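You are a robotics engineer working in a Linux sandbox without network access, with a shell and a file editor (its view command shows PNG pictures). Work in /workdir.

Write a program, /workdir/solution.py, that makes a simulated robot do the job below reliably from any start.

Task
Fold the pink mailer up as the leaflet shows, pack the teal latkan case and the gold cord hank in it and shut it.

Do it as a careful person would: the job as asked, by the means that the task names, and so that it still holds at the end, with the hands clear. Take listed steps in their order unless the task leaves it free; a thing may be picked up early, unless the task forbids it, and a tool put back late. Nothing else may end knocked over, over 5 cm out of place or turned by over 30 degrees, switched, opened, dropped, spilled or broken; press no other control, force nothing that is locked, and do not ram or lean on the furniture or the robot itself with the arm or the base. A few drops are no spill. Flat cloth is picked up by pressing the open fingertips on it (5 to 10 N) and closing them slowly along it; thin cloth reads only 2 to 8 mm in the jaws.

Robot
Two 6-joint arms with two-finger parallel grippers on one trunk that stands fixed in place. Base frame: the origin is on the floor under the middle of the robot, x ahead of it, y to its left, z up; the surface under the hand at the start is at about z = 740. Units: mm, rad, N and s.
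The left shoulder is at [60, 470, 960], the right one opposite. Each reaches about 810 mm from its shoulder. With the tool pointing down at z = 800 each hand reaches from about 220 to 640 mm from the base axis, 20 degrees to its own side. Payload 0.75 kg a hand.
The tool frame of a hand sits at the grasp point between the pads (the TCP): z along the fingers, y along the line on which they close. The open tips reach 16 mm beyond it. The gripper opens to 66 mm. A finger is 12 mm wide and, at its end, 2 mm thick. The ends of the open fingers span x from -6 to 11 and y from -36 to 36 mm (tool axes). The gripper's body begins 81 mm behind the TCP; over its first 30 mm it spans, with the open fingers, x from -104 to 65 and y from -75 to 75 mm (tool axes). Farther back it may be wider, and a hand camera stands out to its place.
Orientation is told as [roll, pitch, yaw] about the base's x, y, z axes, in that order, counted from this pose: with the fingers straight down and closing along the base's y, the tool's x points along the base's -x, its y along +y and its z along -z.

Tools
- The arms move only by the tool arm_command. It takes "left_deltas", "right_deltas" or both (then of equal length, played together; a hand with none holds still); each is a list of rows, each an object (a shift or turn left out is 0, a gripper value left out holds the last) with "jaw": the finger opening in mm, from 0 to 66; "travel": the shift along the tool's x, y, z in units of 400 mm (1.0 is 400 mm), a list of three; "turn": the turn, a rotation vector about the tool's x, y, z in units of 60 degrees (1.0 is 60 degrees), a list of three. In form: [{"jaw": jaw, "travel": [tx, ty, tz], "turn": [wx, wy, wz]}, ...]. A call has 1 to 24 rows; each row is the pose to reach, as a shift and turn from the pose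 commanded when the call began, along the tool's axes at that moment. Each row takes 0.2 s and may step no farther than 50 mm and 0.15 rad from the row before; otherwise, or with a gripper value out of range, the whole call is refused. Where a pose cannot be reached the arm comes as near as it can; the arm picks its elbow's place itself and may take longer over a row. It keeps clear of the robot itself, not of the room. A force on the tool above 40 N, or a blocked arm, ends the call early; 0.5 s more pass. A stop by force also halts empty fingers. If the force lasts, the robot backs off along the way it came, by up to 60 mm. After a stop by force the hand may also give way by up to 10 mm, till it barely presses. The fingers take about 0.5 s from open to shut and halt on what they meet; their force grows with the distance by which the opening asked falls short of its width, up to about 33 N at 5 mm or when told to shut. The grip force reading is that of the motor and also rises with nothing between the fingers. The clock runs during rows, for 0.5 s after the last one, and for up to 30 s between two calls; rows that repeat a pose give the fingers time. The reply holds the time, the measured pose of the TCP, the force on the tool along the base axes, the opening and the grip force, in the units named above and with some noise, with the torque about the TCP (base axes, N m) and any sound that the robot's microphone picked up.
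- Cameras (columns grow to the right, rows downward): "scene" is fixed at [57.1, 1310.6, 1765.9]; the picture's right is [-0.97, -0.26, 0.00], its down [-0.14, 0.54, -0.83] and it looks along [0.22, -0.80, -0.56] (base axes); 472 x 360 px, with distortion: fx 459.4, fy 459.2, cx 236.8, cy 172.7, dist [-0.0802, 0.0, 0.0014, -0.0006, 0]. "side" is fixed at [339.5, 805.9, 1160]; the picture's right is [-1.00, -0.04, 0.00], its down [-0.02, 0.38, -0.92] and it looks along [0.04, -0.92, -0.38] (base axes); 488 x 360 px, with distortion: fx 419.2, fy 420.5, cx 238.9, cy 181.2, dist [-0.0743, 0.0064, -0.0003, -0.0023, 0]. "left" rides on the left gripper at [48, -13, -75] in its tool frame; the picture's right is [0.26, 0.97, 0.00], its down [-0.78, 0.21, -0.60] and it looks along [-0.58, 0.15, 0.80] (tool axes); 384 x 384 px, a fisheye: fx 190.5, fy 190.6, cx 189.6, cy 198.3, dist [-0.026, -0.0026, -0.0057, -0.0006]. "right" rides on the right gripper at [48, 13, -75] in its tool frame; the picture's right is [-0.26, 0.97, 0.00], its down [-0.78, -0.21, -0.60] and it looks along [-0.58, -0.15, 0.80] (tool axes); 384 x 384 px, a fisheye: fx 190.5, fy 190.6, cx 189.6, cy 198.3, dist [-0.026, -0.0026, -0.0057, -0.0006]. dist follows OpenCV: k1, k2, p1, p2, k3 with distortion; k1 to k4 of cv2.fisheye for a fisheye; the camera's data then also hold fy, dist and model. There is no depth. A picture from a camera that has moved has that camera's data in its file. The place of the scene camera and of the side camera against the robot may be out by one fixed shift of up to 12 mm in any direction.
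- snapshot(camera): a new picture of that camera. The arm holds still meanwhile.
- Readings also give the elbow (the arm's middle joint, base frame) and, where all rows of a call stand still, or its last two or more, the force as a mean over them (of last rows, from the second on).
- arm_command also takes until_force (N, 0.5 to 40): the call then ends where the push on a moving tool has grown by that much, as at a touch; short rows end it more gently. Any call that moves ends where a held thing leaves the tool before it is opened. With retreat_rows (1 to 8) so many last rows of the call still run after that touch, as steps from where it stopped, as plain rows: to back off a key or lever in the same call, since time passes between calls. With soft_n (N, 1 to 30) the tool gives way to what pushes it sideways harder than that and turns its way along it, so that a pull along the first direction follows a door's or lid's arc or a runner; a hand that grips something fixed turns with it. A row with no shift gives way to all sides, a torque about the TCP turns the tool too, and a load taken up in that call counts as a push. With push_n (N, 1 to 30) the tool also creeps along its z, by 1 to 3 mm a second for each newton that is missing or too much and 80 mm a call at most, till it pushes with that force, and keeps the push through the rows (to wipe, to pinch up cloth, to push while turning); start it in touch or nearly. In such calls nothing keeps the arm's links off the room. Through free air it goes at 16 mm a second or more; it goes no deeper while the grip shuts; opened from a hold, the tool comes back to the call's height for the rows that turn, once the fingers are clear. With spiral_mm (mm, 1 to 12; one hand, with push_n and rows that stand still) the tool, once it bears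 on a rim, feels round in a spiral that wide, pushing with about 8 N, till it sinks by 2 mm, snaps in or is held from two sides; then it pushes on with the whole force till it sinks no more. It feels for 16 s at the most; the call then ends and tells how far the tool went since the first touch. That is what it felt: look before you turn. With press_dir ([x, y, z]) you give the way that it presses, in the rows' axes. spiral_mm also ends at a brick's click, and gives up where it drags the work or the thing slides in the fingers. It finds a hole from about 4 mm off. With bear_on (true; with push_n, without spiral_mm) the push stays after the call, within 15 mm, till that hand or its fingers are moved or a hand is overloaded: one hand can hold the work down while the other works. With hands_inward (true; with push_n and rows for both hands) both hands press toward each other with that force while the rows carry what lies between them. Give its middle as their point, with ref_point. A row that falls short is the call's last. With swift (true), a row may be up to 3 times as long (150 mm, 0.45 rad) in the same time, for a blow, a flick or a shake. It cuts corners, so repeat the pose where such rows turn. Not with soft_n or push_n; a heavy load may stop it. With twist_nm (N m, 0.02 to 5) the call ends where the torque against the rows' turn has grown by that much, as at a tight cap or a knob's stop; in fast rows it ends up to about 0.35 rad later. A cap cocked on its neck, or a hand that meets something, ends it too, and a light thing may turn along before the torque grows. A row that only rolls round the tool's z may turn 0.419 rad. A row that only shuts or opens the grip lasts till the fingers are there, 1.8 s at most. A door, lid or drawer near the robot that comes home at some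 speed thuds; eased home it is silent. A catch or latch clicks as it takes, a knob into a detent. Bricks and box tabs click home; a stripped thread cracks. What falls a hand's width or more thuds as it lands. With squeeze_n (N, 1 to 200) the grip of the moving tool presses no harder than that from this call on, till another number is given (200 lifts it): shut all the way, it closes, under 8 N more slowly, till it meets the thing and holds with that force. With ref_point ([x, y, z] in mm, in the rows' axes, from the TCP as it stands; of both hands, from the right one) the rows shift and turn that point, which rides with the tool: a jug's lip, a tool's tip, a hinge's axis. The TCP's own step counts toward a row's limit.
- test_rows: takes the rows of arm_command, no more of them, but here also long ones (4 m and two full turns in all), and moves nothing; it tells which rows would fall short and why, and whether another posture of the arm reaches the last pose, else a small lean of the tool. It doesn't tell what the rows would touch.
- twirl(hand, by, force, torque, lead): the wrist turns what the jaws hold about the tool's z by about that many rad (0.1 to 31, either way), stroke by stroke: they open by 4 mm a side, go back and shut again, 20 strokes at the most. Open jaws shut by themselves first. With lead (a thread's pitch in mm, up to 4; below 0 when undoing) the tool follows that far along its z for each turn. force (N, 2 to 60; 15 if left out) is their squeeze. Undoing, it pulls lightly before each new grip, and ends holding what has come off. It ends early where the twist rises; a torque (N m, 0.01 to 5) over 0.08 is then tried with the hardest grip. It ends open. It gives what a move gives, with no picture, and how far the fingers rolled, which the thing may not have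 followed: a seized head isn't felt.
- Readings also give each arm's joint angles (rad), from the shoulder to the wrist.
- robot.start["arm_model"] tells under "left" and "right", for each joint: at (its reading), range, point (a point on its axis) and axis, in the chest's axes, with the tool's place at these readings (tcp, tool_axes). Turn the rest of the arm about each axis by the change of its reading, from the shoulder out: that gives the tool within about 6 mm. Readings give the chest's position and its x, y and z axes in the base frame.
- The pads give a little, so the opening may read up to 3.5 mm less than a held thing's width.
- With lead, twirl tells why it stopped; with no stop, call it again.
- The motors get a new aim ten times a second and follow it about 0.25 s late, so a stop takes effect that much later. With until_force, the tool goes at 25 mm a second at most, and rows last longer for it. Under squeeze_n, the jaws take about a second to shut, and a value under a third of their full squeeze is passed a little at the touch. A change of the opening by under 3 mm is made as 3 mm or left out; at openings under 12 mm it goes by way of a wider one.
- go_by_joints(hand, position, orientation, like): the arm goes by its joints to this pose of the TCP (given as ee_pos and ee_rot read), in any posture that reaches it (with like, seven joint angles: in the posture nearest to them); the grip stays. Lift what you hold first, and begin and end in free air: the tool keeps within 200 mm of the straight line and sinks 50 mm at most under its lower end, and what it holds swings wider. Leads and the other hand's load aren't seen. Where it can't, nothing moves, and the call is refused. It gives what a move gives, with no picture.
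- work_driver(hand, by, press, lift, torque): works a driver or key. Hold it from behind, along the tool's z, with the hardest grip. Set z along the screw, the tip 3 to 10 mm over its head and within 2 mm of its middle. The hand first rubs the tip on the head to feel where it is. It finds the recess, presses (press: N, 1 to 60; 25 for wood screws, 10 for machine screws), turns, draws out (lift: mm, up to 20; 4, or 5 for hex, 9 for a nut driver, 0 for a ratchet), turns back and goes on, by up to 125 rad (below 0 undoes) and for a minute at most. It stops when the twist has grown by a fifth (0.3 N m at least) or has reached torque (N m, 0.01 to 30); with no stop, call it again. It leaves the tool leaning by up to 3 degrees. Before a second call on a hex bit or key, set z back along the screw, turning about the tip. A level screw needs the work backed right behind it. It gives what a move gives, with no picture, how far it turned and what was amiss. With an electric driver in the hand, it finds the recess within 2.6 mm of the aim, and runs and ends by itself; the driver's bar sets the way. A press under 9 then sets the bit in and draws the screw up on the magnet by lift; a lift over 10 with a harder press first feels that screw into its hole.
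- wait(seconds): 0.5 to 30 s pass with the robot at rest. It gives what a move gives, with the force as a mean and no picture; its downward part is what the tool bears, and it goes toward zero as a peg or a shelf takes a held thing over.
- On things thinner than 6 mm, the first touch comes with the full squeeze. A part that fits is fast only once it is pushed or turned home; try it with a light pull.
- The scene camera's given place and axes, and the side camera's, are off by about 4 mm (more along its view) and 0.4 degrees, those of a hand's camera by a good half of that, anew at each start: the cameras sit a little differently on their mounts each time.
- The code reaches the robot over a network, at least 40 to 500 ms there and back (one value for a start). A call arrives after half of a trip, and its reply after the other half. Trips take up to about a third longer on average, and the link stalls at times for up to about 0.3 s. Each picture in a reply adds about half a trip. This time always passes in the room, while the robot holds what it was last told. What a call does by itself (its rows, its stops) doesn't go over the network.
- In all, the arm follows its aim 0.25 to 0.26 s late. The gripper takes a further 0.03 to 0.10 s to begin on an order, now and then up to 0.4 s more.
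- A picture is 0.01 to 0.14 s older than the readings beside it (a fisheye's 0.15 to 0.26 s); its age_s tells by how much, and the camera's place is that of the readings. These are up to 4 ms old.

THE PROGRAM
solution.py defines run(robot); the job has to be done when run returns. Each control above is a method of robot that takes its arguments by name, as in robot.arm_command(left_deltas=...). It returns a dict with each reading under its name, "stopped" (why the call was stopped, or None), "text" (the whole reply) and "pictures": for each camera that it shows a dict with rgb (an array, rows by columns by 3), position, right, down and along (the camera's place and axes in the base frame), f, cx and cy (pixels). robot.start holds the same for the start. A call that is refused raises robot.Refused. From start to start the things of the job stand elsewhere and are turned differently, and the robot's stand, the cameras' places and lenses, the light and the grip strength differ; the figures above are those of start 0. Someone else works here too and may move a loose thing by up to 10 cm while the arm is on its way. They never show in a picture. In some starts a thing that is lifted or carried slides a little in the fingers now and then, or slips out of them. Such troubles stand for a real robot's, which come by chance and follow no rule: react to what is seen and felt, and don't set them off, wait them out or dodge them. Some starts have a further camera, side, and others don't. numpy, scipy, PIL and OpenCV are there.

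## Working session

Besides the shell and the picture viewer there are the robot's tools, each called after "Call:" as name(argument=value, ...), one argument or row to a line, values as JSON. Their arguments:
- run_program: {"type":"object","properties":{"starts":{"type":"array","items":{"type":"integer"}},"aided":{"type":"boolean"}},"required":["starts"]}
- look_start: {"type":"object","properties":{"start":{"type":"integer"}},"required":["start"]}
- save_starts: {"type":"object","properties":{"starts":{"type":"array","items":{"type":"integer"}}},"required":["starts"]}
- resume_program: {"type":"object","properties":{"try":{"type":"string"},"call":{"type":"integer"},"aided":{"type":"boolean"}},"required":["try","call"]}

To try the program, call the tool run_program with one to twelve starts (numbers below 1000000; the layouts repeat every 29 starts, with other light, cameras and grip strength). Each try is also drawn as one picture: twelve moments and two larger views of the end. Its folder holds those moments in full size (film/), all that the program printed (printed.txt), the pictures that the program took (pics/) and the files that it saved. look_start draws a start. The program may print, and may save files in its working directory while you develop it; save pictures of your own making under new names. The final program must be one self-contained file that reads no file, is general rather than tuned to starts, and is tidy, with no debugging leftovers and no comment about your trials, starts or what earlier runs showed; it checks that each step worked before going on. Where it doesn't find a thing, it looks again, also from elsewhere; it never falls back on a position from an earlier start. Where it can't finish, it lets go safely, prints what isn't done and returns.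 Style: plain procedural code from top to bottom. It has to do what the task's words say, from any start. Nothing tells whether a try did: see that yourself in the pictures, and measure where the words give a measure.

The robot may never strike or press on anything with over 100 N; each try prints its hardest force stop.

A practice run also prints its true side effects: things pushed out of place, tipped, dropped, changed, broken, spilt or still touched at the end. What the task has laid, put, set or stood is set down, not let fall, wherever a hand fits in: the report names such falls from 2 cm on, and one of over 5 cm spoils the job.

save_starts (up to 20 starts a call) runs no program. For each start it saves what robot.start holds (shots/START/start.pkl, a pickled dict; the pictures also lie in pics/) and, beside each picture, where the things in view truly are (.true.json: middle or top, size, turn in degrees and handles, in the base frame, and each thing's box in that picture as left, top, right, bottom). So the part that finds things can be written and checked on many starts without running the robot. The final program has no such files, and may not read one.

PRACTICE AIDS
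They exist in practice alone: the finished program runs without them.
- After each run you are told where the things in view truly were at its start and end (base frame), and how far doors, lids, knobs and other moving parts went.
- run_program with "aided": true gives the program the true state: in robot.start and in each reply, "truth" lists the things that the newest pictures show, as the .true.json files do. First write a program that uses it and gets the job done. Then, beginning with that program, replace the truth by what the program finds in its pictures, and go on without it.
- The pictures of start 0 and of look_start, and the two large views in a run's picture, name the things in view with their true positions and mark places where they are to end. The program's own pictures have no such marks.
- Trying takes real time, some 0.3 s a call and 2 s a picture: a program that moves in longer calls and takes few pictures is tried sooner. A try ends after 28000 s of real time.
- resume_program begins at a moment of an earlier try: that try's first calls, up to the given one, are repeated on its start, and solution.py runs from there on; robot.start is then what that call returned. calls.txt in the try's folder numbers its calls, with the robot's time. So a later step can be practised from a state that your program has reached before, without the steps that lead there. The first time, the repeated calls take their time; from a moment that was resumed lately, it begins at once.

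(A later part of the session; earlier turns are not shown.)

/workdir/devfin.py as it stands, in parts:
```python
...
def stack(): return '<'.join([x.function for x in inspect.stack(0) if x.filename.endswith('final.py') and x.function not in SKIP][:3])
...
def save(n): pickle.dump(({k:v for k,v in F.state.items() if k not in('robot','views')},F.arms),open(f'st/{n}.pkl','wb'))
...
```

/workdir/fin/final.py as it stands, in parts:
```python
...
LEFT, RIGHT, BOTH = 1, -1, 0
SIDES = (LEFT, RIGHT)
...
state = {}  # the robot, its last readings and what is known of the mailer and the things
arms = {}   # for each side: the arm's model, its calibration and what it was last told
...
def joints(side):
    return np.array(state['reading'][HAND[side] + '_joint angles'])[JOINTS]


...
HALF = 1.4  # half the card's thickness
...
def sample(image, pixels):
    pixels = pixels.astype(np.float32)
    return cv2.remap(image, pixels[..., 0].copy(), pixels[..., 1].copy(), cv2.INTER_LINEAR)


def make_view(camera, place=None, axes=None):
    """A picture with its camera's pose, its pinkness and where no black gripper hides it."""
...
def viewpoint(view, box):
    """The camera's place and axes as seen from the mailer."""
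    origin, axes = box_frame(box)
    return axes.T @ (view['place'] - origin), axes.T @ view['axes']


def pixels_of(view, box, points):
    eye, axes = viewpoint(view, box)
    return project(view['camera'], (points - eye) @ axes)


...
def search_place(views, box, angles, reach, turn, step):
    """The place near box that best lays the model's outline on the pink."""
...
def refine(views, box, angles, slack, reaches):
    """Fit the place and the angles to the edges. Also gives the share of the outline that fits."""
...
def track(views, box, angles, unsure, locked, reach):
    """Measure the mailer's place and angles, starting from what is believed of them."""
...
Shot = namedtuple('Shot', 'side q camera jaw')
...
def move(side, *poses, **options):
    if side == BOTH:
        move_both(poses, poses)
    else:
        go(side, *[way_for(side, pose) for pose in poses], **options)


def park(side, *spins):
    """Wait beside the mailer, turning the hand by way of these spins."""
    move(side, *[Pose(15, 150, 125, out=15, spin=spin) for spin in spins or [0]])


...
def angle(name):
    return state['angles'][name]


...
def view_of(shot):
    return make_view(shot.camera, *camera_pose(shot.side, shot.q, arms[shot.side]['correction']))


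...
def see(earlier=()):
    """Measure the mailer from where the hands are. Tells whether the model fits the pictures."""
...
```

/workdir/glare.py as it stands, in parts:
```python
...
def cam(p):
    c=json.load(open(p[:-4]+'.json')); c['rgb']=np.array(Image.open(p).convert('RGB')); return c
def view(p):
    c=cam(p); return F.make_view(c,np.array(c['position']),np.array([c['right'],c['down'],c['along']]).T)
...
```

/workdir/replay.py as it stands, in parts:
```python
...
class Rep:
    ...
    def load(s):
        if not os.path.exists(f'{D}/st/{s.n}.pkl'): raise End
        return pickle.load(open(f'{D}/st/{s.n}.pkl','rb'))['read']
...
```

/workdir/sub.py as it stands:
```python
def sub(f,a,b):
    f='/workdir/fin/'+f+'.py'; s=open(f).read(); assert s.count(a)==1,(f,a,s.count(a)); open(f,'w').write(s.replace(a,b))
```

View /workdir/v/l5826.png

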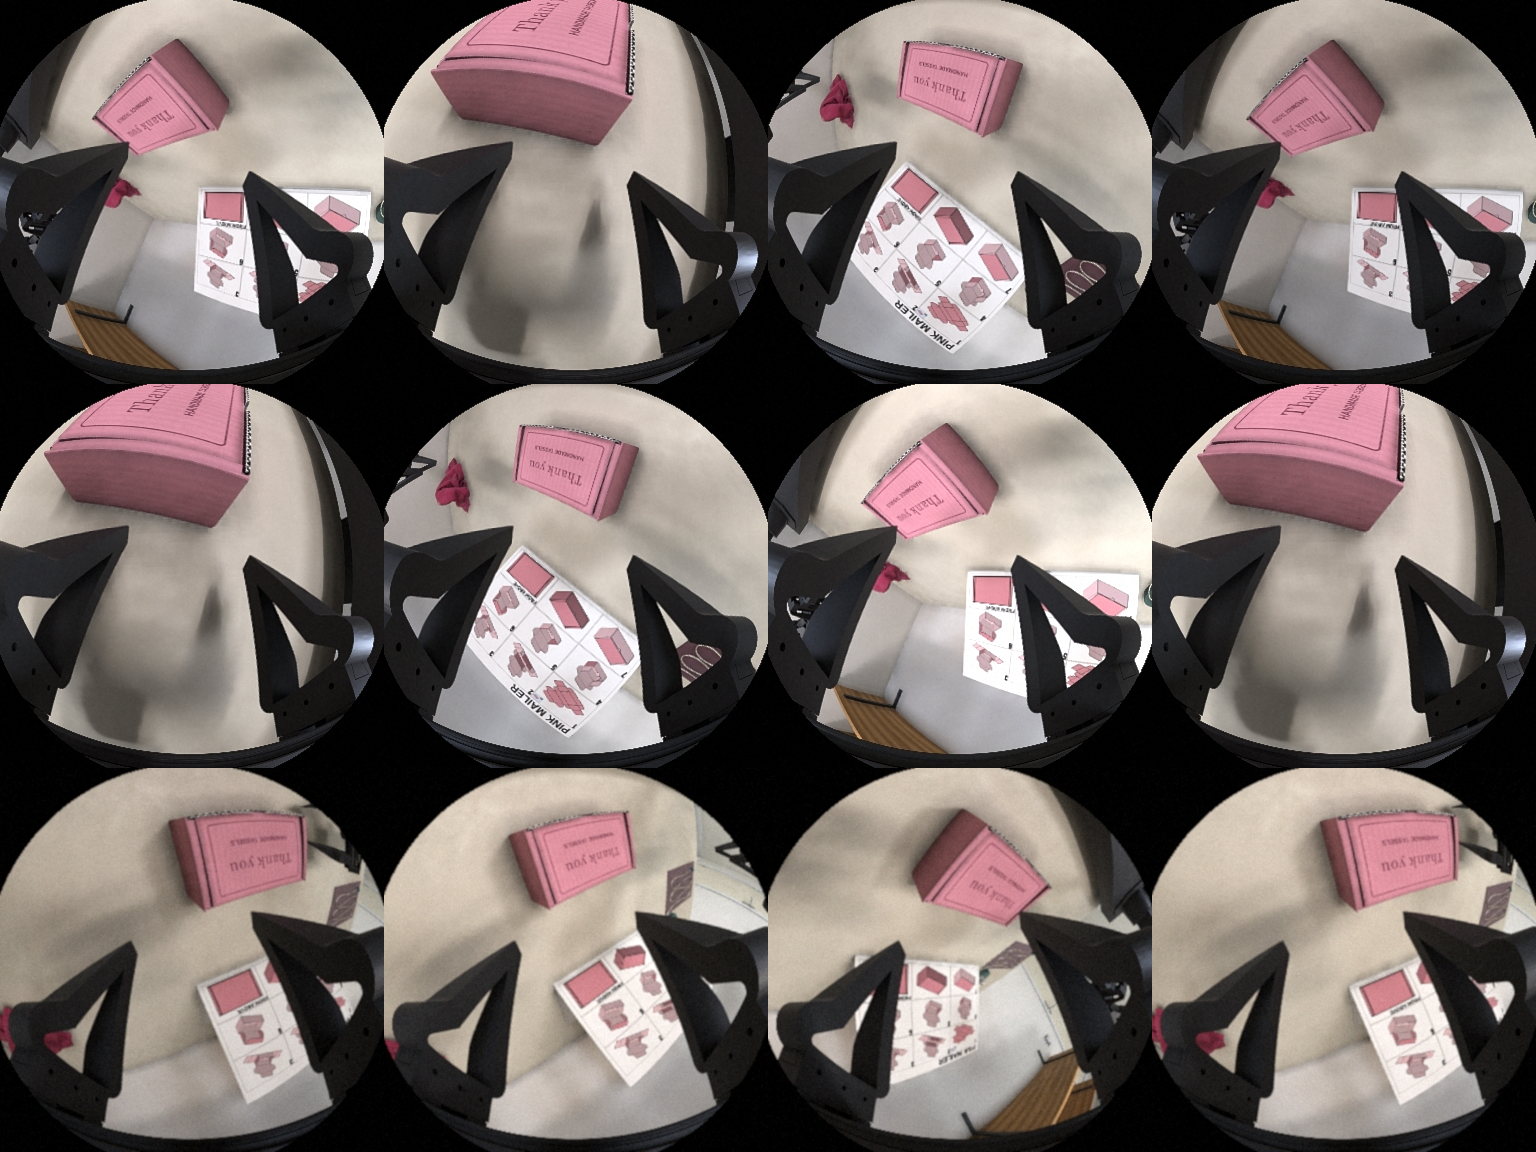

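```bash
cd /workdir && cat devfin.py; ls runs | grep -E "^10[0-9]_" | tr '\n' ' '; ls runs/105_start2018 | head -30; cat runs/110_start5826/pics/614_left.json
```

```text
# dev wrapper round fin/final.py: logs every call (log.txt) and keeps states (st/) and shots (shots/)
import sys,os,pickle,inspect,traceback,glob; sys.path.insert(0,'/workdir/fin')
import numpy as np, final as F
np.set_printoptions(precision=1,suppress=True,linewidth=200)
SKIP={'call','send','play','go','go_both','move','move_both','wait','take_shot','take_shots','take_views','f','<lambda>','achieve','run','<module>','<listcomp>','main'}
T={}; said={}
def stack(): return '<'.join([x.function for x in inspect.stack(0) if x.filename.endswith('final.py') and x.function not in SKIP][:3])
def short(n): return ''.join(w[0].upper() if w in('left','right') else w[:4] for w in n.replace('pink mailer ','').split() if w!='wall')
class Log:
    def __init__(s,r,n=0): s.r=r; s.n=n; s.start=r.start; s.Refused=r.Refused
    def __getattr__(s,k):
        def f(**kw):
            save(s.n); r=getattr(s.r,k)(**kw); s.n+=1; t=r.get('truth') or []
            for x in (t['things'] if isinstance(t,dict) else t): T[x['name']]=x
            if k=='snapshot':
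                pickle.dump(dict(cam=r['pictures'][kw['camera']],name=kw['camera'],tag=stack(),truth=dict(T)),open(f'shots/{s.n}.pkl','wb')); return r
            o=f'#{s.n} {stack()}'
            if k!='wait':
                for sd in F.SIDES:
                    h=F.HAND[sd]; a=F.arms[sd]; rows=kw.get(h+'_deltas')
                    if rows and not any(np.abs(x['travel']).max()>1e-6 for x in rows) and abs(r[h+'_grip_width']-F.opening(sd))<1: continue
                    p,R=F.tool_pose(a,np.array(r[h+'_joint angles'])[F.JOINTS]+a['offset']); o+=f' {h[0]}{F.in_box(p+R@F.fingertip(0,0)).round().astype(int)} e{(p-F.aim(sd).point).round().astype(int)} F{np.round(r[h+"_force"]).astype(int)} j{r[h+"_grip_width"]}'
            for n,x in T.items():
                if 'now' in x and abs(x['now']-said.get(n,0))>=2: said[n]=x['now']; o+=f' {short(n)}={x["now"]:.0f}'
            o+=' '+' '.join(l[:110] for l in r['text'].split('\n') if l.startswith('heard') or 'out of reach' in l)+(r['stopped'] or '')[:80]; print(o); return r
        return f
def save(n): pickle.dump(({k:v for k,v in F.state.items() if k not in('robot','views')},F.arms),open(f'st/{n}.pkl','wb'))
def hook(name,after):
    g=getattr(F,name)
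    def f(*a,**k): r=g(*a,**k); after(r,*a); return r
    setattr(F,name,f)
def tracked(r,views,box,angles,unsure,*_): print(f'  track fit {r[2]:.2f}',r[0][:3]*[1,1,57.3],' '.join(f'{short(n)}~{r[1][n]:.0f}' for n in unsure))
hook('track',tracked); hook('spy',lambda r,*a:print('  spy',r and np.array(r))); hook('offset_in_hand',lambda r,*a:print('  offset',r)); hook('in_mailer',lambda r,*a:print('  in mailer',r and np.array(r)))
hook('give_up',lambda r,e,*a:print(''.join(traceback.format_exception(e)) if isinstance(e,Exception) else e))
def main(robot,job=None,resume=None):
    for d in('st','shots'): os.makedirs(d,exist_ok=True)
    sys.stdout=open('log.txt','w',buffering=1); r=Log(robot,resume[1] if resume else 0)
    try:
        if resume:
            s,a=pickle.load(open(f'/workdir/runs/{resume[0]}/st/{resume[1]}.pkl','rb')); F.state.update(s,robot=r,views=[]); F.arms.update(a)
        (job or F.run)(r)
    except Exception: print(traceback.format_exc())
    sys.stdout=sys.__stdout__; print(*[l[:200] for l in open('log.txt') if l.startswith(('So far','Stopped','The ','Trace'))],r.n)
100_start0 100_start1 100_start16 100_start20 100_start21 100_start22 100_start23 100_start24 100_start25 100_start26 100_start27 100_start5 101_start16 101_start20 102_start118 102_start119 102_start120 102_start122 102_start123 102_start124 102_start125 102_start126 102_start127 102_start128 102_start129 102_start144 103_start124 105_start124 105_start2002 105_start2007 105_start2011 105_start2014 105_start2015 105_start2016 105_start2018 105_start2019 105_start2020 106_start2018 107_start2018 108_start2018 109_start2018 calls.txt
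film
film.png
log.txt
pics
printed.txt
shots
solution.py
st
{"position": [357.0, 162.6, 879.1], "right": [-0.9281, -0.2924, 0.2305], "down": [-0.3345, 0.9266, -0.1717], "along": [-0.1634, -0.2365, -0.9578], "f": 190.5, "cx": 189.6, "cy": 198.3, "fy": 190.6, "dist": [-0.026, -0.0026, -0.0057, -0.0006], "model": "fisheye", "age_s": 0.186}
```

```bash
cd /workdir && grep -n "^def see" -B32 -A95 fin/c.py fin/a.py | cut -d- -f3- | head -220
```

```text
    """These hinges stand where the fingers have put them."""
    state['angles'].update(angles)


def require(name, least, most=np.inf):
    if not least <= angle(name) <= most:
        raise Trouble(f'the {name} stands at {angle(name):.0f} degrees')


def require_grip(side, least, most, what):
    if not least < opening(side) < most:
        raise Trouble(f'{what} is not between the fingers')


def take_shot(side):
    camera = state['robot'].snapshot(camera=HAND[side])['pictures'][HAND[side]]
    return Shot(side, joints(side), camera, opening(side))


def view_of(shot):
    return make_view(shot.camera, *camera_pose(shot.side, shot.q, arms[shot.side]['correction']))


def take_shots(sides=SIDES):
    wait(.5)
    return [take_shot(side) for side in sides]


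def take_views(sides=SIDES):
    return [view_of(shot) for shot in take_shots(sides)]


fin/c.py:115:def see(earlier=()):
    """Measure the mailer from where the hands are. Tells whether the model fits the pictures."""
    state['views'] = [*earlier, *take_views()]
    for reach in (24, 120):
        box, angles, fit = track(state['views'], state['box'], state['angles'], state['unsure'],
                                 state['locked'], reach)
        if fit > .6:
            state.update(box=box, angles=angles, unsure=set())
            return True
    return False


def above(side, pose):
    """A pose over the mailer, or as near to it as the hand comfortably gets."""
    box = np.r_[np.clip(state['box'][:3], [290, -60, -.15], [400, 60, .15]), state['box'][3]]
    return way_for(side, pose, box)


def go_above(pose):
    go_both([above(LEFT, pose)], [above(RIGHT, pose)])


def look(view=TOP_VIEW):
    """Measure the mailer from these poses, or else from higher up, at last doubting every angle."""
    for poses, doubts in ((view, ()), (HIGH_VIEW, ()), (HIGH_VIEW, HINGES)):
        state['unsure'] |= set(doubts)
        earlier = []
        for pose in poses[:-1]:
            go_above(pose)
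            earlier += take_views()
        go_above(poses[-1])
        if see(earlier):
            return
    raise Failed('the mailer is not seen')


def way_out(side):
    """A path that lets go of any card and draws the hand back along its fingers and upward."""
    now, top = aim(side), state['box'][3] + CLEAR.z
    gripping = opening(side) > .8 and state['carrying'] != side
    now = now._replace(jaw=min(opening(side) + 24, 66) if gripping else arms[side]['jaw'])
    back = now.point - now.axes[:, 2] * np.clip(top - now.point[2], 0, 60)
    path = route(side, [now, now, now, now._replace(point=back, step=12),
                        now._replace(point=np.r_[back[:2], max(back[2], top)])])
    while len(path) > 3 and not reachable(side, path[-1], wrist_bend=0):
        path.pop()
    return path


def unwind(side):
    """Turn the joints straight to the arm's usual posture, clear above the mailer."""
    arm, clear = arms[side], above(side, CLEAR)
    start, end = arm['q'] + arm['offset'], inverse(arm, clear.point, clear.axes, arm['home'])[0]
    count = int(np.abs(end - start).max() / .08) + 2
    play({side: [Way(*tool_pose(arm, q)) for q in np.linspace(start, end, count)]})
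    with suppress(state['robot'].Refused):  # after a stop the commanded pose is known only roughly
        go_by_joints(side, *arm['told'], like=list(state['reading'][HAND[side] + '_joint angles']))


def retreat():
    for _ in range(3):
        try:
            play({side: way_out(side) for side in SIDES})
            for side in SIDES:
                unwind(side)
            return
        except Trouble as trouble:
            print(f'The hands do not come clear: {trouble}.')
    raise Failed('the hands are stuck')


def let_go():
    """Take the hands clear, and set down on the table what one of them carries."""
    retreat()
    side = state['carrying']
    if side and holds(side):
        set_down(state['load'], 380, side * 330, 0, 150)
    state['carrying'] = None
    play({side: route(side, [aim(side)]) for side in SIDES}, squeeze_n=200)


def achieve(fault, done, step, hinges=(), view=TOP_VIEW, tries=4):
    """Do step(attempt) and look at what came of it, until done() holds."""
    for attempt in range(tries):
        if done():
            return
        try:
            step(attempt)
            if view:
                look(view)
        except Trouble as trouble:
            print(f'So far {fault}: {trouble}.')
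            let_go()
            state['unsure'] |= set(hinges)
            look(view or TOP_VIEW)
    if not done():
```

```bash
cd /workdir && cat > lowset.py <<'EOF'
import glob,pickle,os,re
out=[]
for d in sorted(glob.glob('runs/099_*')+glob.glob('runs/10[01345679]_*')):
    fs=sorted(glob.glob(d+'/shots/*.pkl'))
    for f in fs:
        s=pickle.load(open(f,'rb'))
        if isinstance(s,dict) and ('lid_stays' in s.get('tag','') or 'inspect' in s.get('tag','')) and s.get('name')=='left':
            t=s.get('truth') or {}
            lid=[v.get('now') for k,v in t.items() if k.endswith(' lid')] if isinstance(t,dict) else None
            print(f,s['tag'],lid,os.path.exists(f.replace('shots','st')), list(s.keys()))
EOF
python3 lowset.py; grep -h -A1 "lid_stays" runs/105_*/log.txt | grep track; ls runs | grep -E "^09[89]"
```

```text
runs/099_start3/shots/690.pkl inspect_lid/exp/guarded [79.6] True ['cam', 'name', 'tag', 'q', 'ang', 'est', 'unsure', 'box', 'tbox', 'truth', 'W', 'read']
runs/099_start3/shots/710.pkl inspect_lid/exp/guarded [89.4] True ['cam', 'name', 'tag', 'q', 'ang', 'est', 'unsure', 'box', 'tbox', 'truth', 'W', 'read']
runs/099_start3/shots/730.pkl inspect_lid/exp/guarded [91.2] True ['cam', 'name', 'tag', 'q', 'ang', 'est', 'unsure', 'box', 'tbox', 'truth', 'W', 'read']
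runs/100_start0/shots/553.pkl inspect_lid/achieve/closing/part3 [91.4] True ['cam', 'name', 'tag', 'q', 'ang', 'est', 'unsure', 'box', 'tbox', 'truth', 'W', 'read']
runs/100_start1/shots/509.pkl inspect_lid/achieve/closing/part3 [90.2] True ['cam', 'name', 'tag', 'q', 'ang', 'est', 'unsure', 'box', 'tbox', 'truth', 'W', 'read']
runs/100_start16/shots/532.pkl inspect_lid/achieve/closing/part3 [91.2] True ['cam', 'name', 'tag', 'q', 'ang', 'est', 'unsure', 'box', 'tbox', 'truth', 'W', 'read']
runs/100_start20/shots/547.pkl inspect_lid/achieve/closing/part3 [91.2] True ['cam', 'name', 'tag', 'q', 'ang', 'est', 'unsure', 'box', 'tbox', 'truth', 'W', 'read']
runs/100_start21/shots/524.pkl inspect_lid/achieve/closing/part3 [91.2] True ['cam', 'name', 'tag', 'q', 'ang', 'est', 'unsure', 'box', 'tbox', 'truth', 'W', 'read']
runs/100_start22/shots/585.pkl inspect_lid/achieve/closing/part3 [91.2] True ['cam', 'name', 'tag', 'q', 'ang', 'est', 'unsure', 'box', 'tbox', 'truth', 'W', 'read']
runs/100_start23/shots/507.pkl inspect_lid/achieve/closing/part3 [91.2] True ['cam', 'name', 'tag', 'q', 'ang', 'est', 'unsure', 'box', 'tbox', 'truth', 'W', 'read']
runs/100_start24/shots/523.pkl inspect_lid/achieve/closing/part3 [91.2] True ['cam', 'name', 'tag', 'q', 'ang', 'est', 'unsure', 'box', 'tbox', 'truth', 'W', 'read']
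runs/100_start25/shots/520.pkl inspect_lid/achieve/closing/part3 [91.2] True ['cam', 'name', 'tag', 'q', 'ang', 'est', 'unsure', 'box', 'tbox', 'truth', 'W', 'read']
runs/100_start26/shots/538.pkl inspect_lid/achieve/closing/part3 [91.1] True ['cam', 'name', 'tag', 'q', 'ang', 'est', 'unsure', 'box', 'tbox', 'truth', 'W', 'read']
runs/100_start27/shots/512.pkl inspect_lid/achieve/closing/part3 [91.0] True ['cam', 'name', 'tag', 'q', 'ang', 'est', 'unsure', 'box', 'tbox', 'truth', 'W', 'read']
runs/100_start5/shots/498.pkl inspect_lid/achieve/closing/part3 [91.2] True ['cam', 'name', 'tag', 'q', 'ang', 'est', 'unsure', 'box', 'tbox', 'truth', 'W', 'read']
runs/105_start124/shots/533.pkl see<lid_stays_down<shut_mailer [91.2] True ['cam', 'name', 'tag', 'truth']
runs/105_start2002/shots/583.pkl see<lid_stays_down<shut_mailer [91.1] True ['cam', 'name', 'tag', 'truth']
runs/105_start2007/shots/537.pkl see<lid_stays_down<shut_mailer [91.2] True ['cam', 'name', 'tag', 'truth']
runs/105_start2011/shots/534.pkl see<lid_stays_down<shut_mailer [91.2] True ['cam', 'name', 'tag', 'truth']
runs/105_start2014/shots/535.pkl see<lid_stays_down<shut_mailer [91.2] True ['cam', 'name', 'tag', 'truth']
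runs/105_start2015/shots/510.pkl see<lid_stays_down<shut_mailer [91.2] True ['cam', 'name', 'tag', 'truth']
runs/105_start2016/shots/518.pkl see<lid_stays_down<shut_mailer [91.1] True ['cam', 'name', 'tag', 'truth']
runs/105_start2018/shots/499.pkl see<lid_stays_down<shut_mailer [91.2] True ['cam', 'name', 'tag', 'truth']
runs/105_start2019/shots/524.pkl see<lid_stays_down<shut_mailer [91.1] True ['cam', 'name', 'tag', 'truth']
runs/105_start2020/shots/578.pkl see<lid_stays_down<shut_mailer [91.1] True ['cam', 'name', 'tag', 'truth']
  track fit 0.85 [360.6   4.5   1.5] lid~87
  track fit 0.97 [373.7  -0.4   0.3] lid~89
  track fit 0.81 [361.8  -0.    0.8] lid~86
  track fit 0.92 [372.2   0.8   1.6] lid~88
  track fit 0.81 [370.7   4.2   0.2] lid~88
  track fit 0.90 [371.4  -1.4   1.2] lid~88
  track fit 0.94 [360.5   7.2  -4.1] lid~87
  track fit 0.89 [358.7  11.9  -3.3] lid~89
  track fit 0.92 [364.    3.5  -0.3] lid~89
  track fit 0.92 [359.  -10.9  -5. ] lid~88
098_start3
099_start3
```

```bash
cd /workdir && cat > lowv.py <<'EOF'
import sys,glob,pickle; sys.path.insert(0,'/workdir/fin')
import numpy as np, cv2, final as F
from PIL import Image
fs=['runs/099_start3/shots/690.pkl','runs/099_start3/shots/710.pkl','runs/099_start3/shots/730.pkl','runs/105_start2007/shots/537.pkl','runs/100_start1/shots/509.pkl']
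ims=[pickle.load(open(f,'rb'))['cam']['rgb'] for f in fs]+[np.array(Image.open('runs/110_start5826/pics/614_left.png').convert('RGB'))]
ims=[cv2.resize(i[0:170,20:300],None,fx=2.4,fy=2.4,interpolation=cv2.INTER_CUBIC) for i in ims]
Image.fromarray(np.vstack([np.hstack(ims[i:i+2]) for i in (0,2,4)])).save('v/low.png')
EOF
python3 lowv.py; grep -n "LID_HINGE =\|LID_LENGTH =\|FORMED\|TUCKED =\|LID_VIEW =\|TOP_VIEW =" -A1 fin/final.py | head -40
```

```text
866:TOP_VIEW = [Pose(0, 145, 175, -10, 20, jaw=66)]
867-FRONT_VIEW = [Pose(50, 145, 175, 0, 20, jaw=66)]
868:LID_VIEW = [Pose(0, 145, 215, -10, 35, jaw=66), Pose(0, 145, 175, -10, 35, spin=-50, jaw=66)]
869-HIGH_VIEW = [Pose(-20, 190, 215, -12, 24, spin, jaw=66) for spin in (-30, 10)]
--
1804:LID_HINGE, LID_LENGTH = np.array([56.5, 64.3]), 109.6  # the hinge as (u, z)
1805:TUCKED = 113  # the flap's angle at which it clears the front wall
1806-
```

View /workdir/v/low.png

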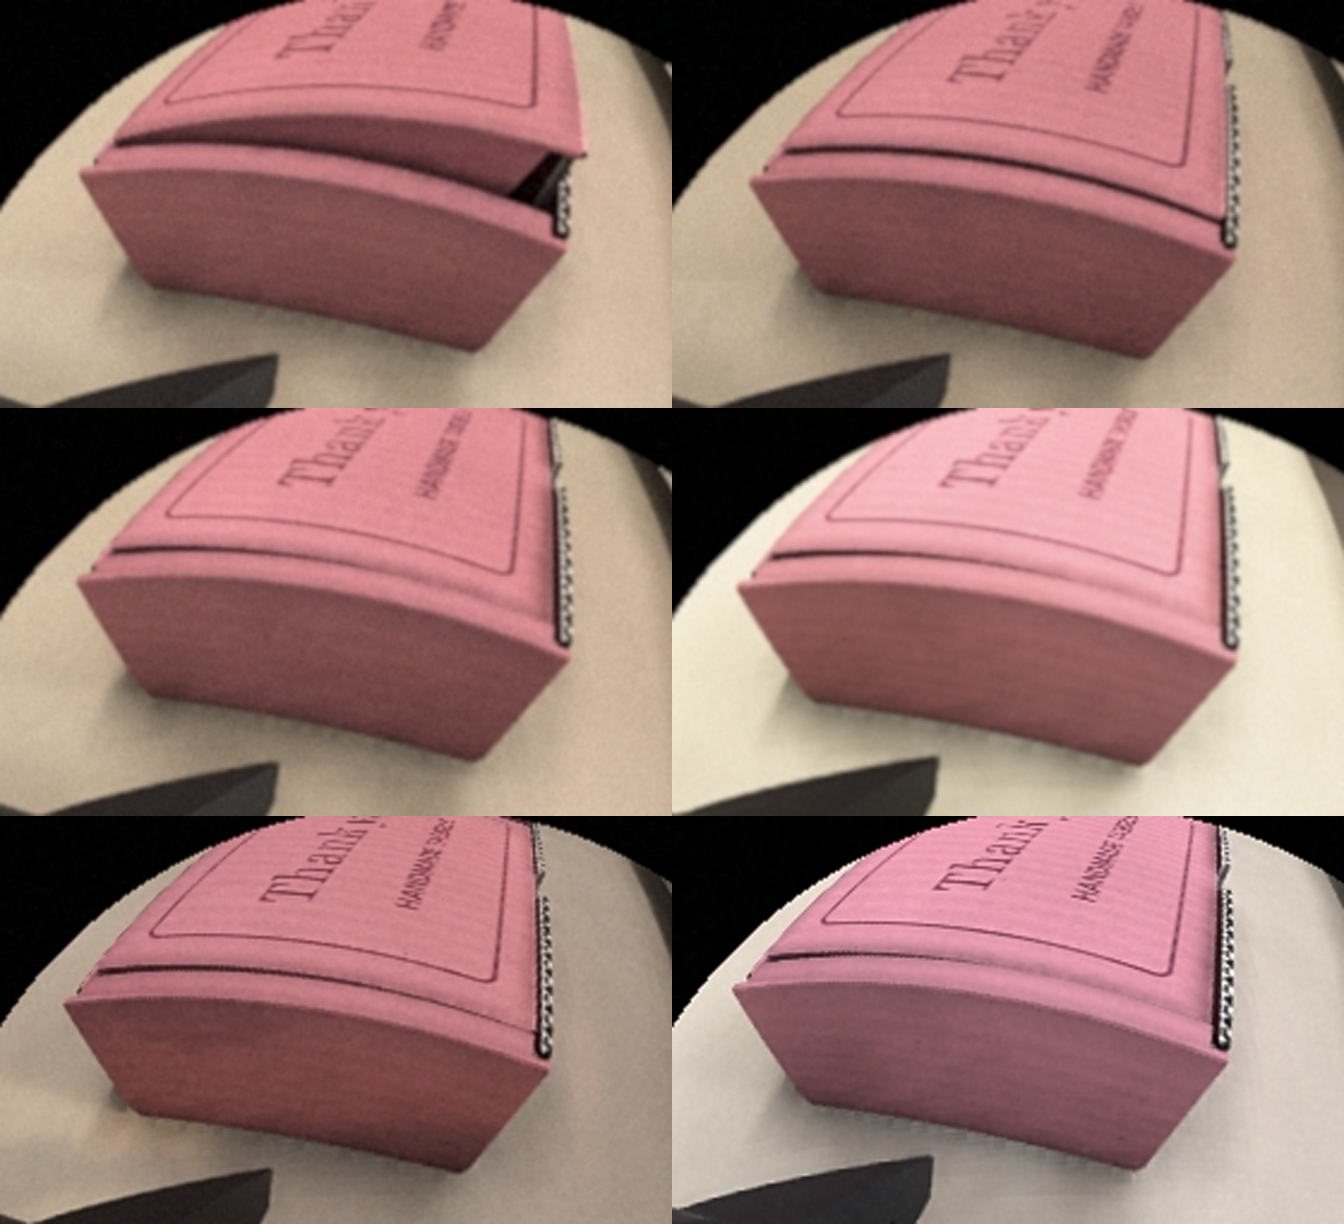

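```bash
cd /workdir && cat > lowm.py <<'EOF'
import sys,glob,pickle,json,os; sys.path.insert(0,'/workdir/fin')
import numpy as np, cv2, final as F
from PIL import Image
np.set_printoptions(precision=1,suppress=True,linewidth=220)
def logged(run,n):
    s=pickle.load(open(f'runs/{run}/shots/{n}.pkl','rb')); st,arms=pickle.load(open(f'runs/{run}/st/{n+1}.pkl','rb'))
    F.arms.update(arms); F.state.update(st)
    v=F.view_of(F.Shot(F.LEFT,F.joints(F.LEFT),s['cam'],66))
    st2,_=pickle.load(open(f'runs/{run}/st/{n+2}.pkl','rb'))
    return v,st2['box'],st2['angles'],st2['locked']
L=[('105_start124',533),('105_start2002',583),('105_start2007',537),('105_start2011',534),('105_start2014',535),('105_start2015',510),('105_start2016',518),('105_start2018',499),('105_start2019',524),('105_start2020',578)]
cases=[]
for r,n in L:
    v,b,a,lk=logged(r,n); cases.append((r,v,b,a['lid'],91.2))
ref,rb,ra,lk=logged(*L[7]); print(F.viewpoint(ref,rb)[0], {k:round(x) for k,x in ra.items()})
def rough(name,cam,true):
    # camera pose against the box by a six-axis fit to the outline (no state was logged for these)
    from scipy.optimize import least_squares
    v=F.make_view(cam,ref['place'].copy(),ref['axes'].copy()); ang={**ra,'lid':true}
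    b=F.search_place([v],rb,ang,24,.15,6); b=F.refine([v],b,ang,dict.fromkeys(F.HINGES,.3),(8,5,3))[0]
    b,a,fit=F.track([v],b,ang,{'lid'},lk,12)
    cases.append((name+f' fit{fit:.2f}',v,b,a['lid'],true))
for f,t in (('099_start3/shots/690',79.6),('099_start3/shots/710',89.4),('099_start3/shots/730',91.2),('100_start1/shots/509',90.2)):
    rough(f,pickle.load(open(f'runs/{f}.pkl','rb'))['cam'],t)
for f in sorted(glob.glob('runs/100_*/shots/5*.pkl')+glob.glob('runs/100_*/shots/49*.pkl')):
    s=pickle.load(open(f,'rb'))
    if 'inspect' in s['tag'] and s['name']=='left' and 'start1/' not in f: rough(f[5:-4],s['cam'],91.2)
from glare import cam
for d in sorted(glob.glob('runs/102_*')+glob.glob('runs/110_*')):
    ps=sorted(glob.glob(d+'/pics/*_left.png'))
    for p in ([ps[-1]] if '5826' not in d else [ps[-7],ps[-4],ps[-1]]): rough(p[5:-9].replace('/pics',''),cam(p),91.2)
pickle.dump(cases,open('lowcases.pkl','wb'))
EOF
python3 lowm.py && cat > lowp.py <<'EOF'
import sys,pickle; sys.path.insert(0,'/workdir/fin')
import numpy as np, final as F
np.set_printoptions(precision=1,suppress=True,linewidth=220)
for name,v,b,est,true in pickle.load(open('lowcases.pkl','rb')):
    u,z=np.meshgrid(np.arange(-30,-9.),np.arange(30,96.))
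    p=np.median(F.sample(v['light'],F.pixels_of(v,b,np.stack([u,np.full_like(u,83.4),z],-1))),1)
    wall=np.median(p[:15]); top=p[25:].max(); d=p<(wall+top)/2
    print(f'{name:34s} {true} est{est:5.1f} c{top-wall:.2f}',''.join('#' if x else '.' for x in d))
EOF
python3 lowp.py
```

```text
[-27.5 155.6 131.7] {'front wall': 90, 'back wall': 90, 'lid': 89, 'flap': 93, 'left front ear': 90, 'left back ear': 89, 'left outer wall': 90, 'left wall top': 89, 'left inner wall': 91, 'left wing': 87, 'right front ear': 90, 'right back ear': 90, 'right outer wall': 90, 'right wall top': 89, 'right inner wall': 91, 'right wing': 97}
105_start124                       91.2 est 87.0 c0.46 #######################...........................................
105_start2002                      91.2 est 88.9 c0.46 ######################............................................
105_start2007                      91.2 est 86.0 c0.47 ##########################........................................
105_start2011                      91.2 est 87.9 c0.46 #######################...........................................
105_start2014                      91.2 est 88.3 c0.64 #########################.........................................
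105_start2015                      91.2 est 88.4 c0.57 #######################...........................................
105_start2016                      91.2 est 87.4 c0.55 ########################..........................................
105_start2018                      91.2 est 89.3 c0.55 #######################...........................................
105_start2019                      91.2 est 88.9 c0.56 ########################..........................................
105_start2020                      91.2 est 87.9 c0.58 #######################...........................................
099_start3/shots/690 fit1.04       79.6 est 80.0 c0.46 ######################.......##################...................
099_start3/shots/710 fit0.83       89.4 est 87.9 c0.52 ####################.........####.................................
099_start3/shots/730 fit1.01       91.2 est 88.4 c0.52 ######################............................................
100_start1/shots/509 fit0.83       90.2 est 87.9 c0.48 #####################.........##..................................
100_start0/shots/553 fit1.04       91.2 est 88.1 c0.57 ########################..........................................
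100_start16/shots/532 fit0.98      91.2 est 88.0 c0.45 #####################.............................................
100_start20/shots/547 fit0.98      91.2 est 88.7 c0.50 #######################...........................................
100_start21/shots/524 fit0.72      91.2 est 87.9 c0.47 ##################................................................
100_start22/shots/585 fit0.96      91.2 est 85.8 c0.51 ########################..........................................
100_start23/shots/507 fit0.80      91.2 est 88.9 c0.47 #####################.........#...................................
100_start24/shots/523 fit0.80      91.2 est 89.4 c0.51 #####################.............................................
100_start25/shots/520 fit1.03      91.2 est 88.7 c0.49 ########################..........................................
100_start26/shots/538 fit0.79      91.2 est 87.6 c0.49 ##################................................................
100_start27/shots/512 fit1.03      91.2 est 88.4 c0.44 #######################...........................................
100_start5/shots/498 fit0.87       91.2 est 86.5 c0.57 ###########################.......................................
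102_start118/580 fit1.01           91.2 est 88.7 c0.62 ######################............................................
102_start119/629 fit0.73           91.2 est 88.5 c0.53 ###################...............................................
102_start120/573 fit0.97           91.2 est 89.4 c0.58 ######################............................................
102_start122/583 fit0.97           91.2 est 87.1 c0.53 #########################.........................................
102_start123/562 fit1.05           91.2 est 86.8 c0.43 ########################..........................................
102_start124/605 fit0.84           91.2 est 88.7 c0.46 ######################.........##.................................
102_start125/586 fit0.76           91.2 est 88.4 c0.61 ####################.........##...................................
102_start126/622 fit0.93           91.2 est 89.2 c0.53 #####################.............................................
102_start127/592 fit0.78           91.2 est 89.1 c0.42 #####################.............................................
102_start128/571 fit0.77           91.2 est 89.1 c0.57 ####################..............................................
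102_start129/583 fit0.82           91.2 est 88.5 c0.54 ######################............................................
102_start144/564 fit0.70           91.2 est 87.5 c0.61 ###################...............................................
110_start5800/600 fit0.92          91.2 est 87.1 c0.59 #########################.........................................
110_start5803/573 fit0.75          91.2 est 86.9 c0.53 ###################.........##....................................
110_start5805/597 fit1.03          91.2 est 87.9 c0.42 ######################............................................
110_start5816/569 fit0.74          91.2 est 88.5 c0.38 ###################...............................................
110_start5820/576 fit0.64          91.2 est 87.7 c0.47 #################.................................................
110_start5821/573 fit0.99          91.2 est 85.8 c0.56 #########################.........................................
110_start5822/565 fit1.04          91.2 est 88.4 c0.44 #######################...........................................
110_start5823/576 fit0.78          91.2 est 89.7 c0.55 ######################............................................
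110_start5824/586 fit0.69          91.2 est 88.4 c0.49 ##################................................................
110_start5825/573 fit0.98          91.2 est 88.1 c0.49 ######################............................................
110_start5826/577 fit0.97          91.2 est 87.7 c0.45 #######################...........................................
110_start5826/596 fit0.96          91.2 est 85.6 c0.45 #########################.........................................
110_start5826/614 fit1.00          91.2 est 86.8 c0.46 ########################..........................................
110_start5827/601 fit0.80          91.2 est 87.5 c0.54 ####################..............................................
```

```bash
cd /workdir && grep -n "^SIDES\|^LEFT" fin/a.py; python3 - <<'EOF'
from sub import sub
sub('d','''def lid_stays_down():
''','''def gap_under_lid(view):
    """How many mm of the left wing show over the side wall, as a band shaded like that wall."""
    u, z = np.meshgrid(np.arange(-30, -9.), np.arange(30, 96.))
    points = np.stack([u, np.full_like(u, 82 + HALF), z], -1)
    light = np.median(sample(view['light'], pixels_of(view, state['box'], points)), axis=1)
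    shaded = light < (np.median(light[:15]) + light[25:].max()) / 2
    return shaded[shaded.argmin():].sum()


def lid_stays_down():
''')
sub('d','''    see()
    move(LEFT, higher)
    park(LEFT, 90, 0)
    return angle('lid') > 85
''','''    see()
    gap = gap_under_lid(state['views'][SIDES.index(LEFT)])
    move(LEFT, higher)
    park(LEFT, 90, 0)
    return angle('lid') > 72 and gap < 7
''')
EOF
cat fin/[abcd].py > fin/final.py && diff fin/final.py sol_110.py; awk 'length>100' fin/final.py | wc -l; python3 - <<'EOF'
import sys,pickle; sys.path.insert(0,'/workdir/fin')
import final as F
r=[]
for name,v,b,est,true in pickle.load(open('/workdir/lowcases.pkl','rb')):
    F.state['box']=b; r.append((true,int(F.gap_under_lid(v))))
print(len(r),sorted(set(r)), F.SIDES, F.LEFT)
EOF
cp fin/final.py solution.py
```

```text
22:LEFT, RIGHT, BOTH = 1, -1, 0
23:SIDES = (LEFT, RIGHT)
2019,2027d2018
< def gap_under_lid(view):
<     """How many mm of the left wing show over the side wall, as a band shaded like that wall."""
<     u, z = np.meshgrid(np.arange(-30, -9.), np.arange(30, 96.))
<     points = np.stack([u, np.full_like(u, 82 + HALF), z], -1)
<     light = np.median(sample(view['light'], pixels_of(view, state['box'], points)), axis=1)
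<     shaded = light < (np.median(light[:15]) + light[25:].max()) / 2
<     return shaded[shaded.argmin():].sum()
< 
< 
2036d2026
<     gap = gap_under_lid(state['views'][SIDES.index(LEFT)])
2039c2029
<     return angle('lid') > 72 and gap < 7
---
>     return angle('lid') > 85
0
51 [(79.6, 18), (89.4, 4), (90.2, 2), (91.2, 0), (91.2, 1), (91.2, 2)] (1, -1) 1
```

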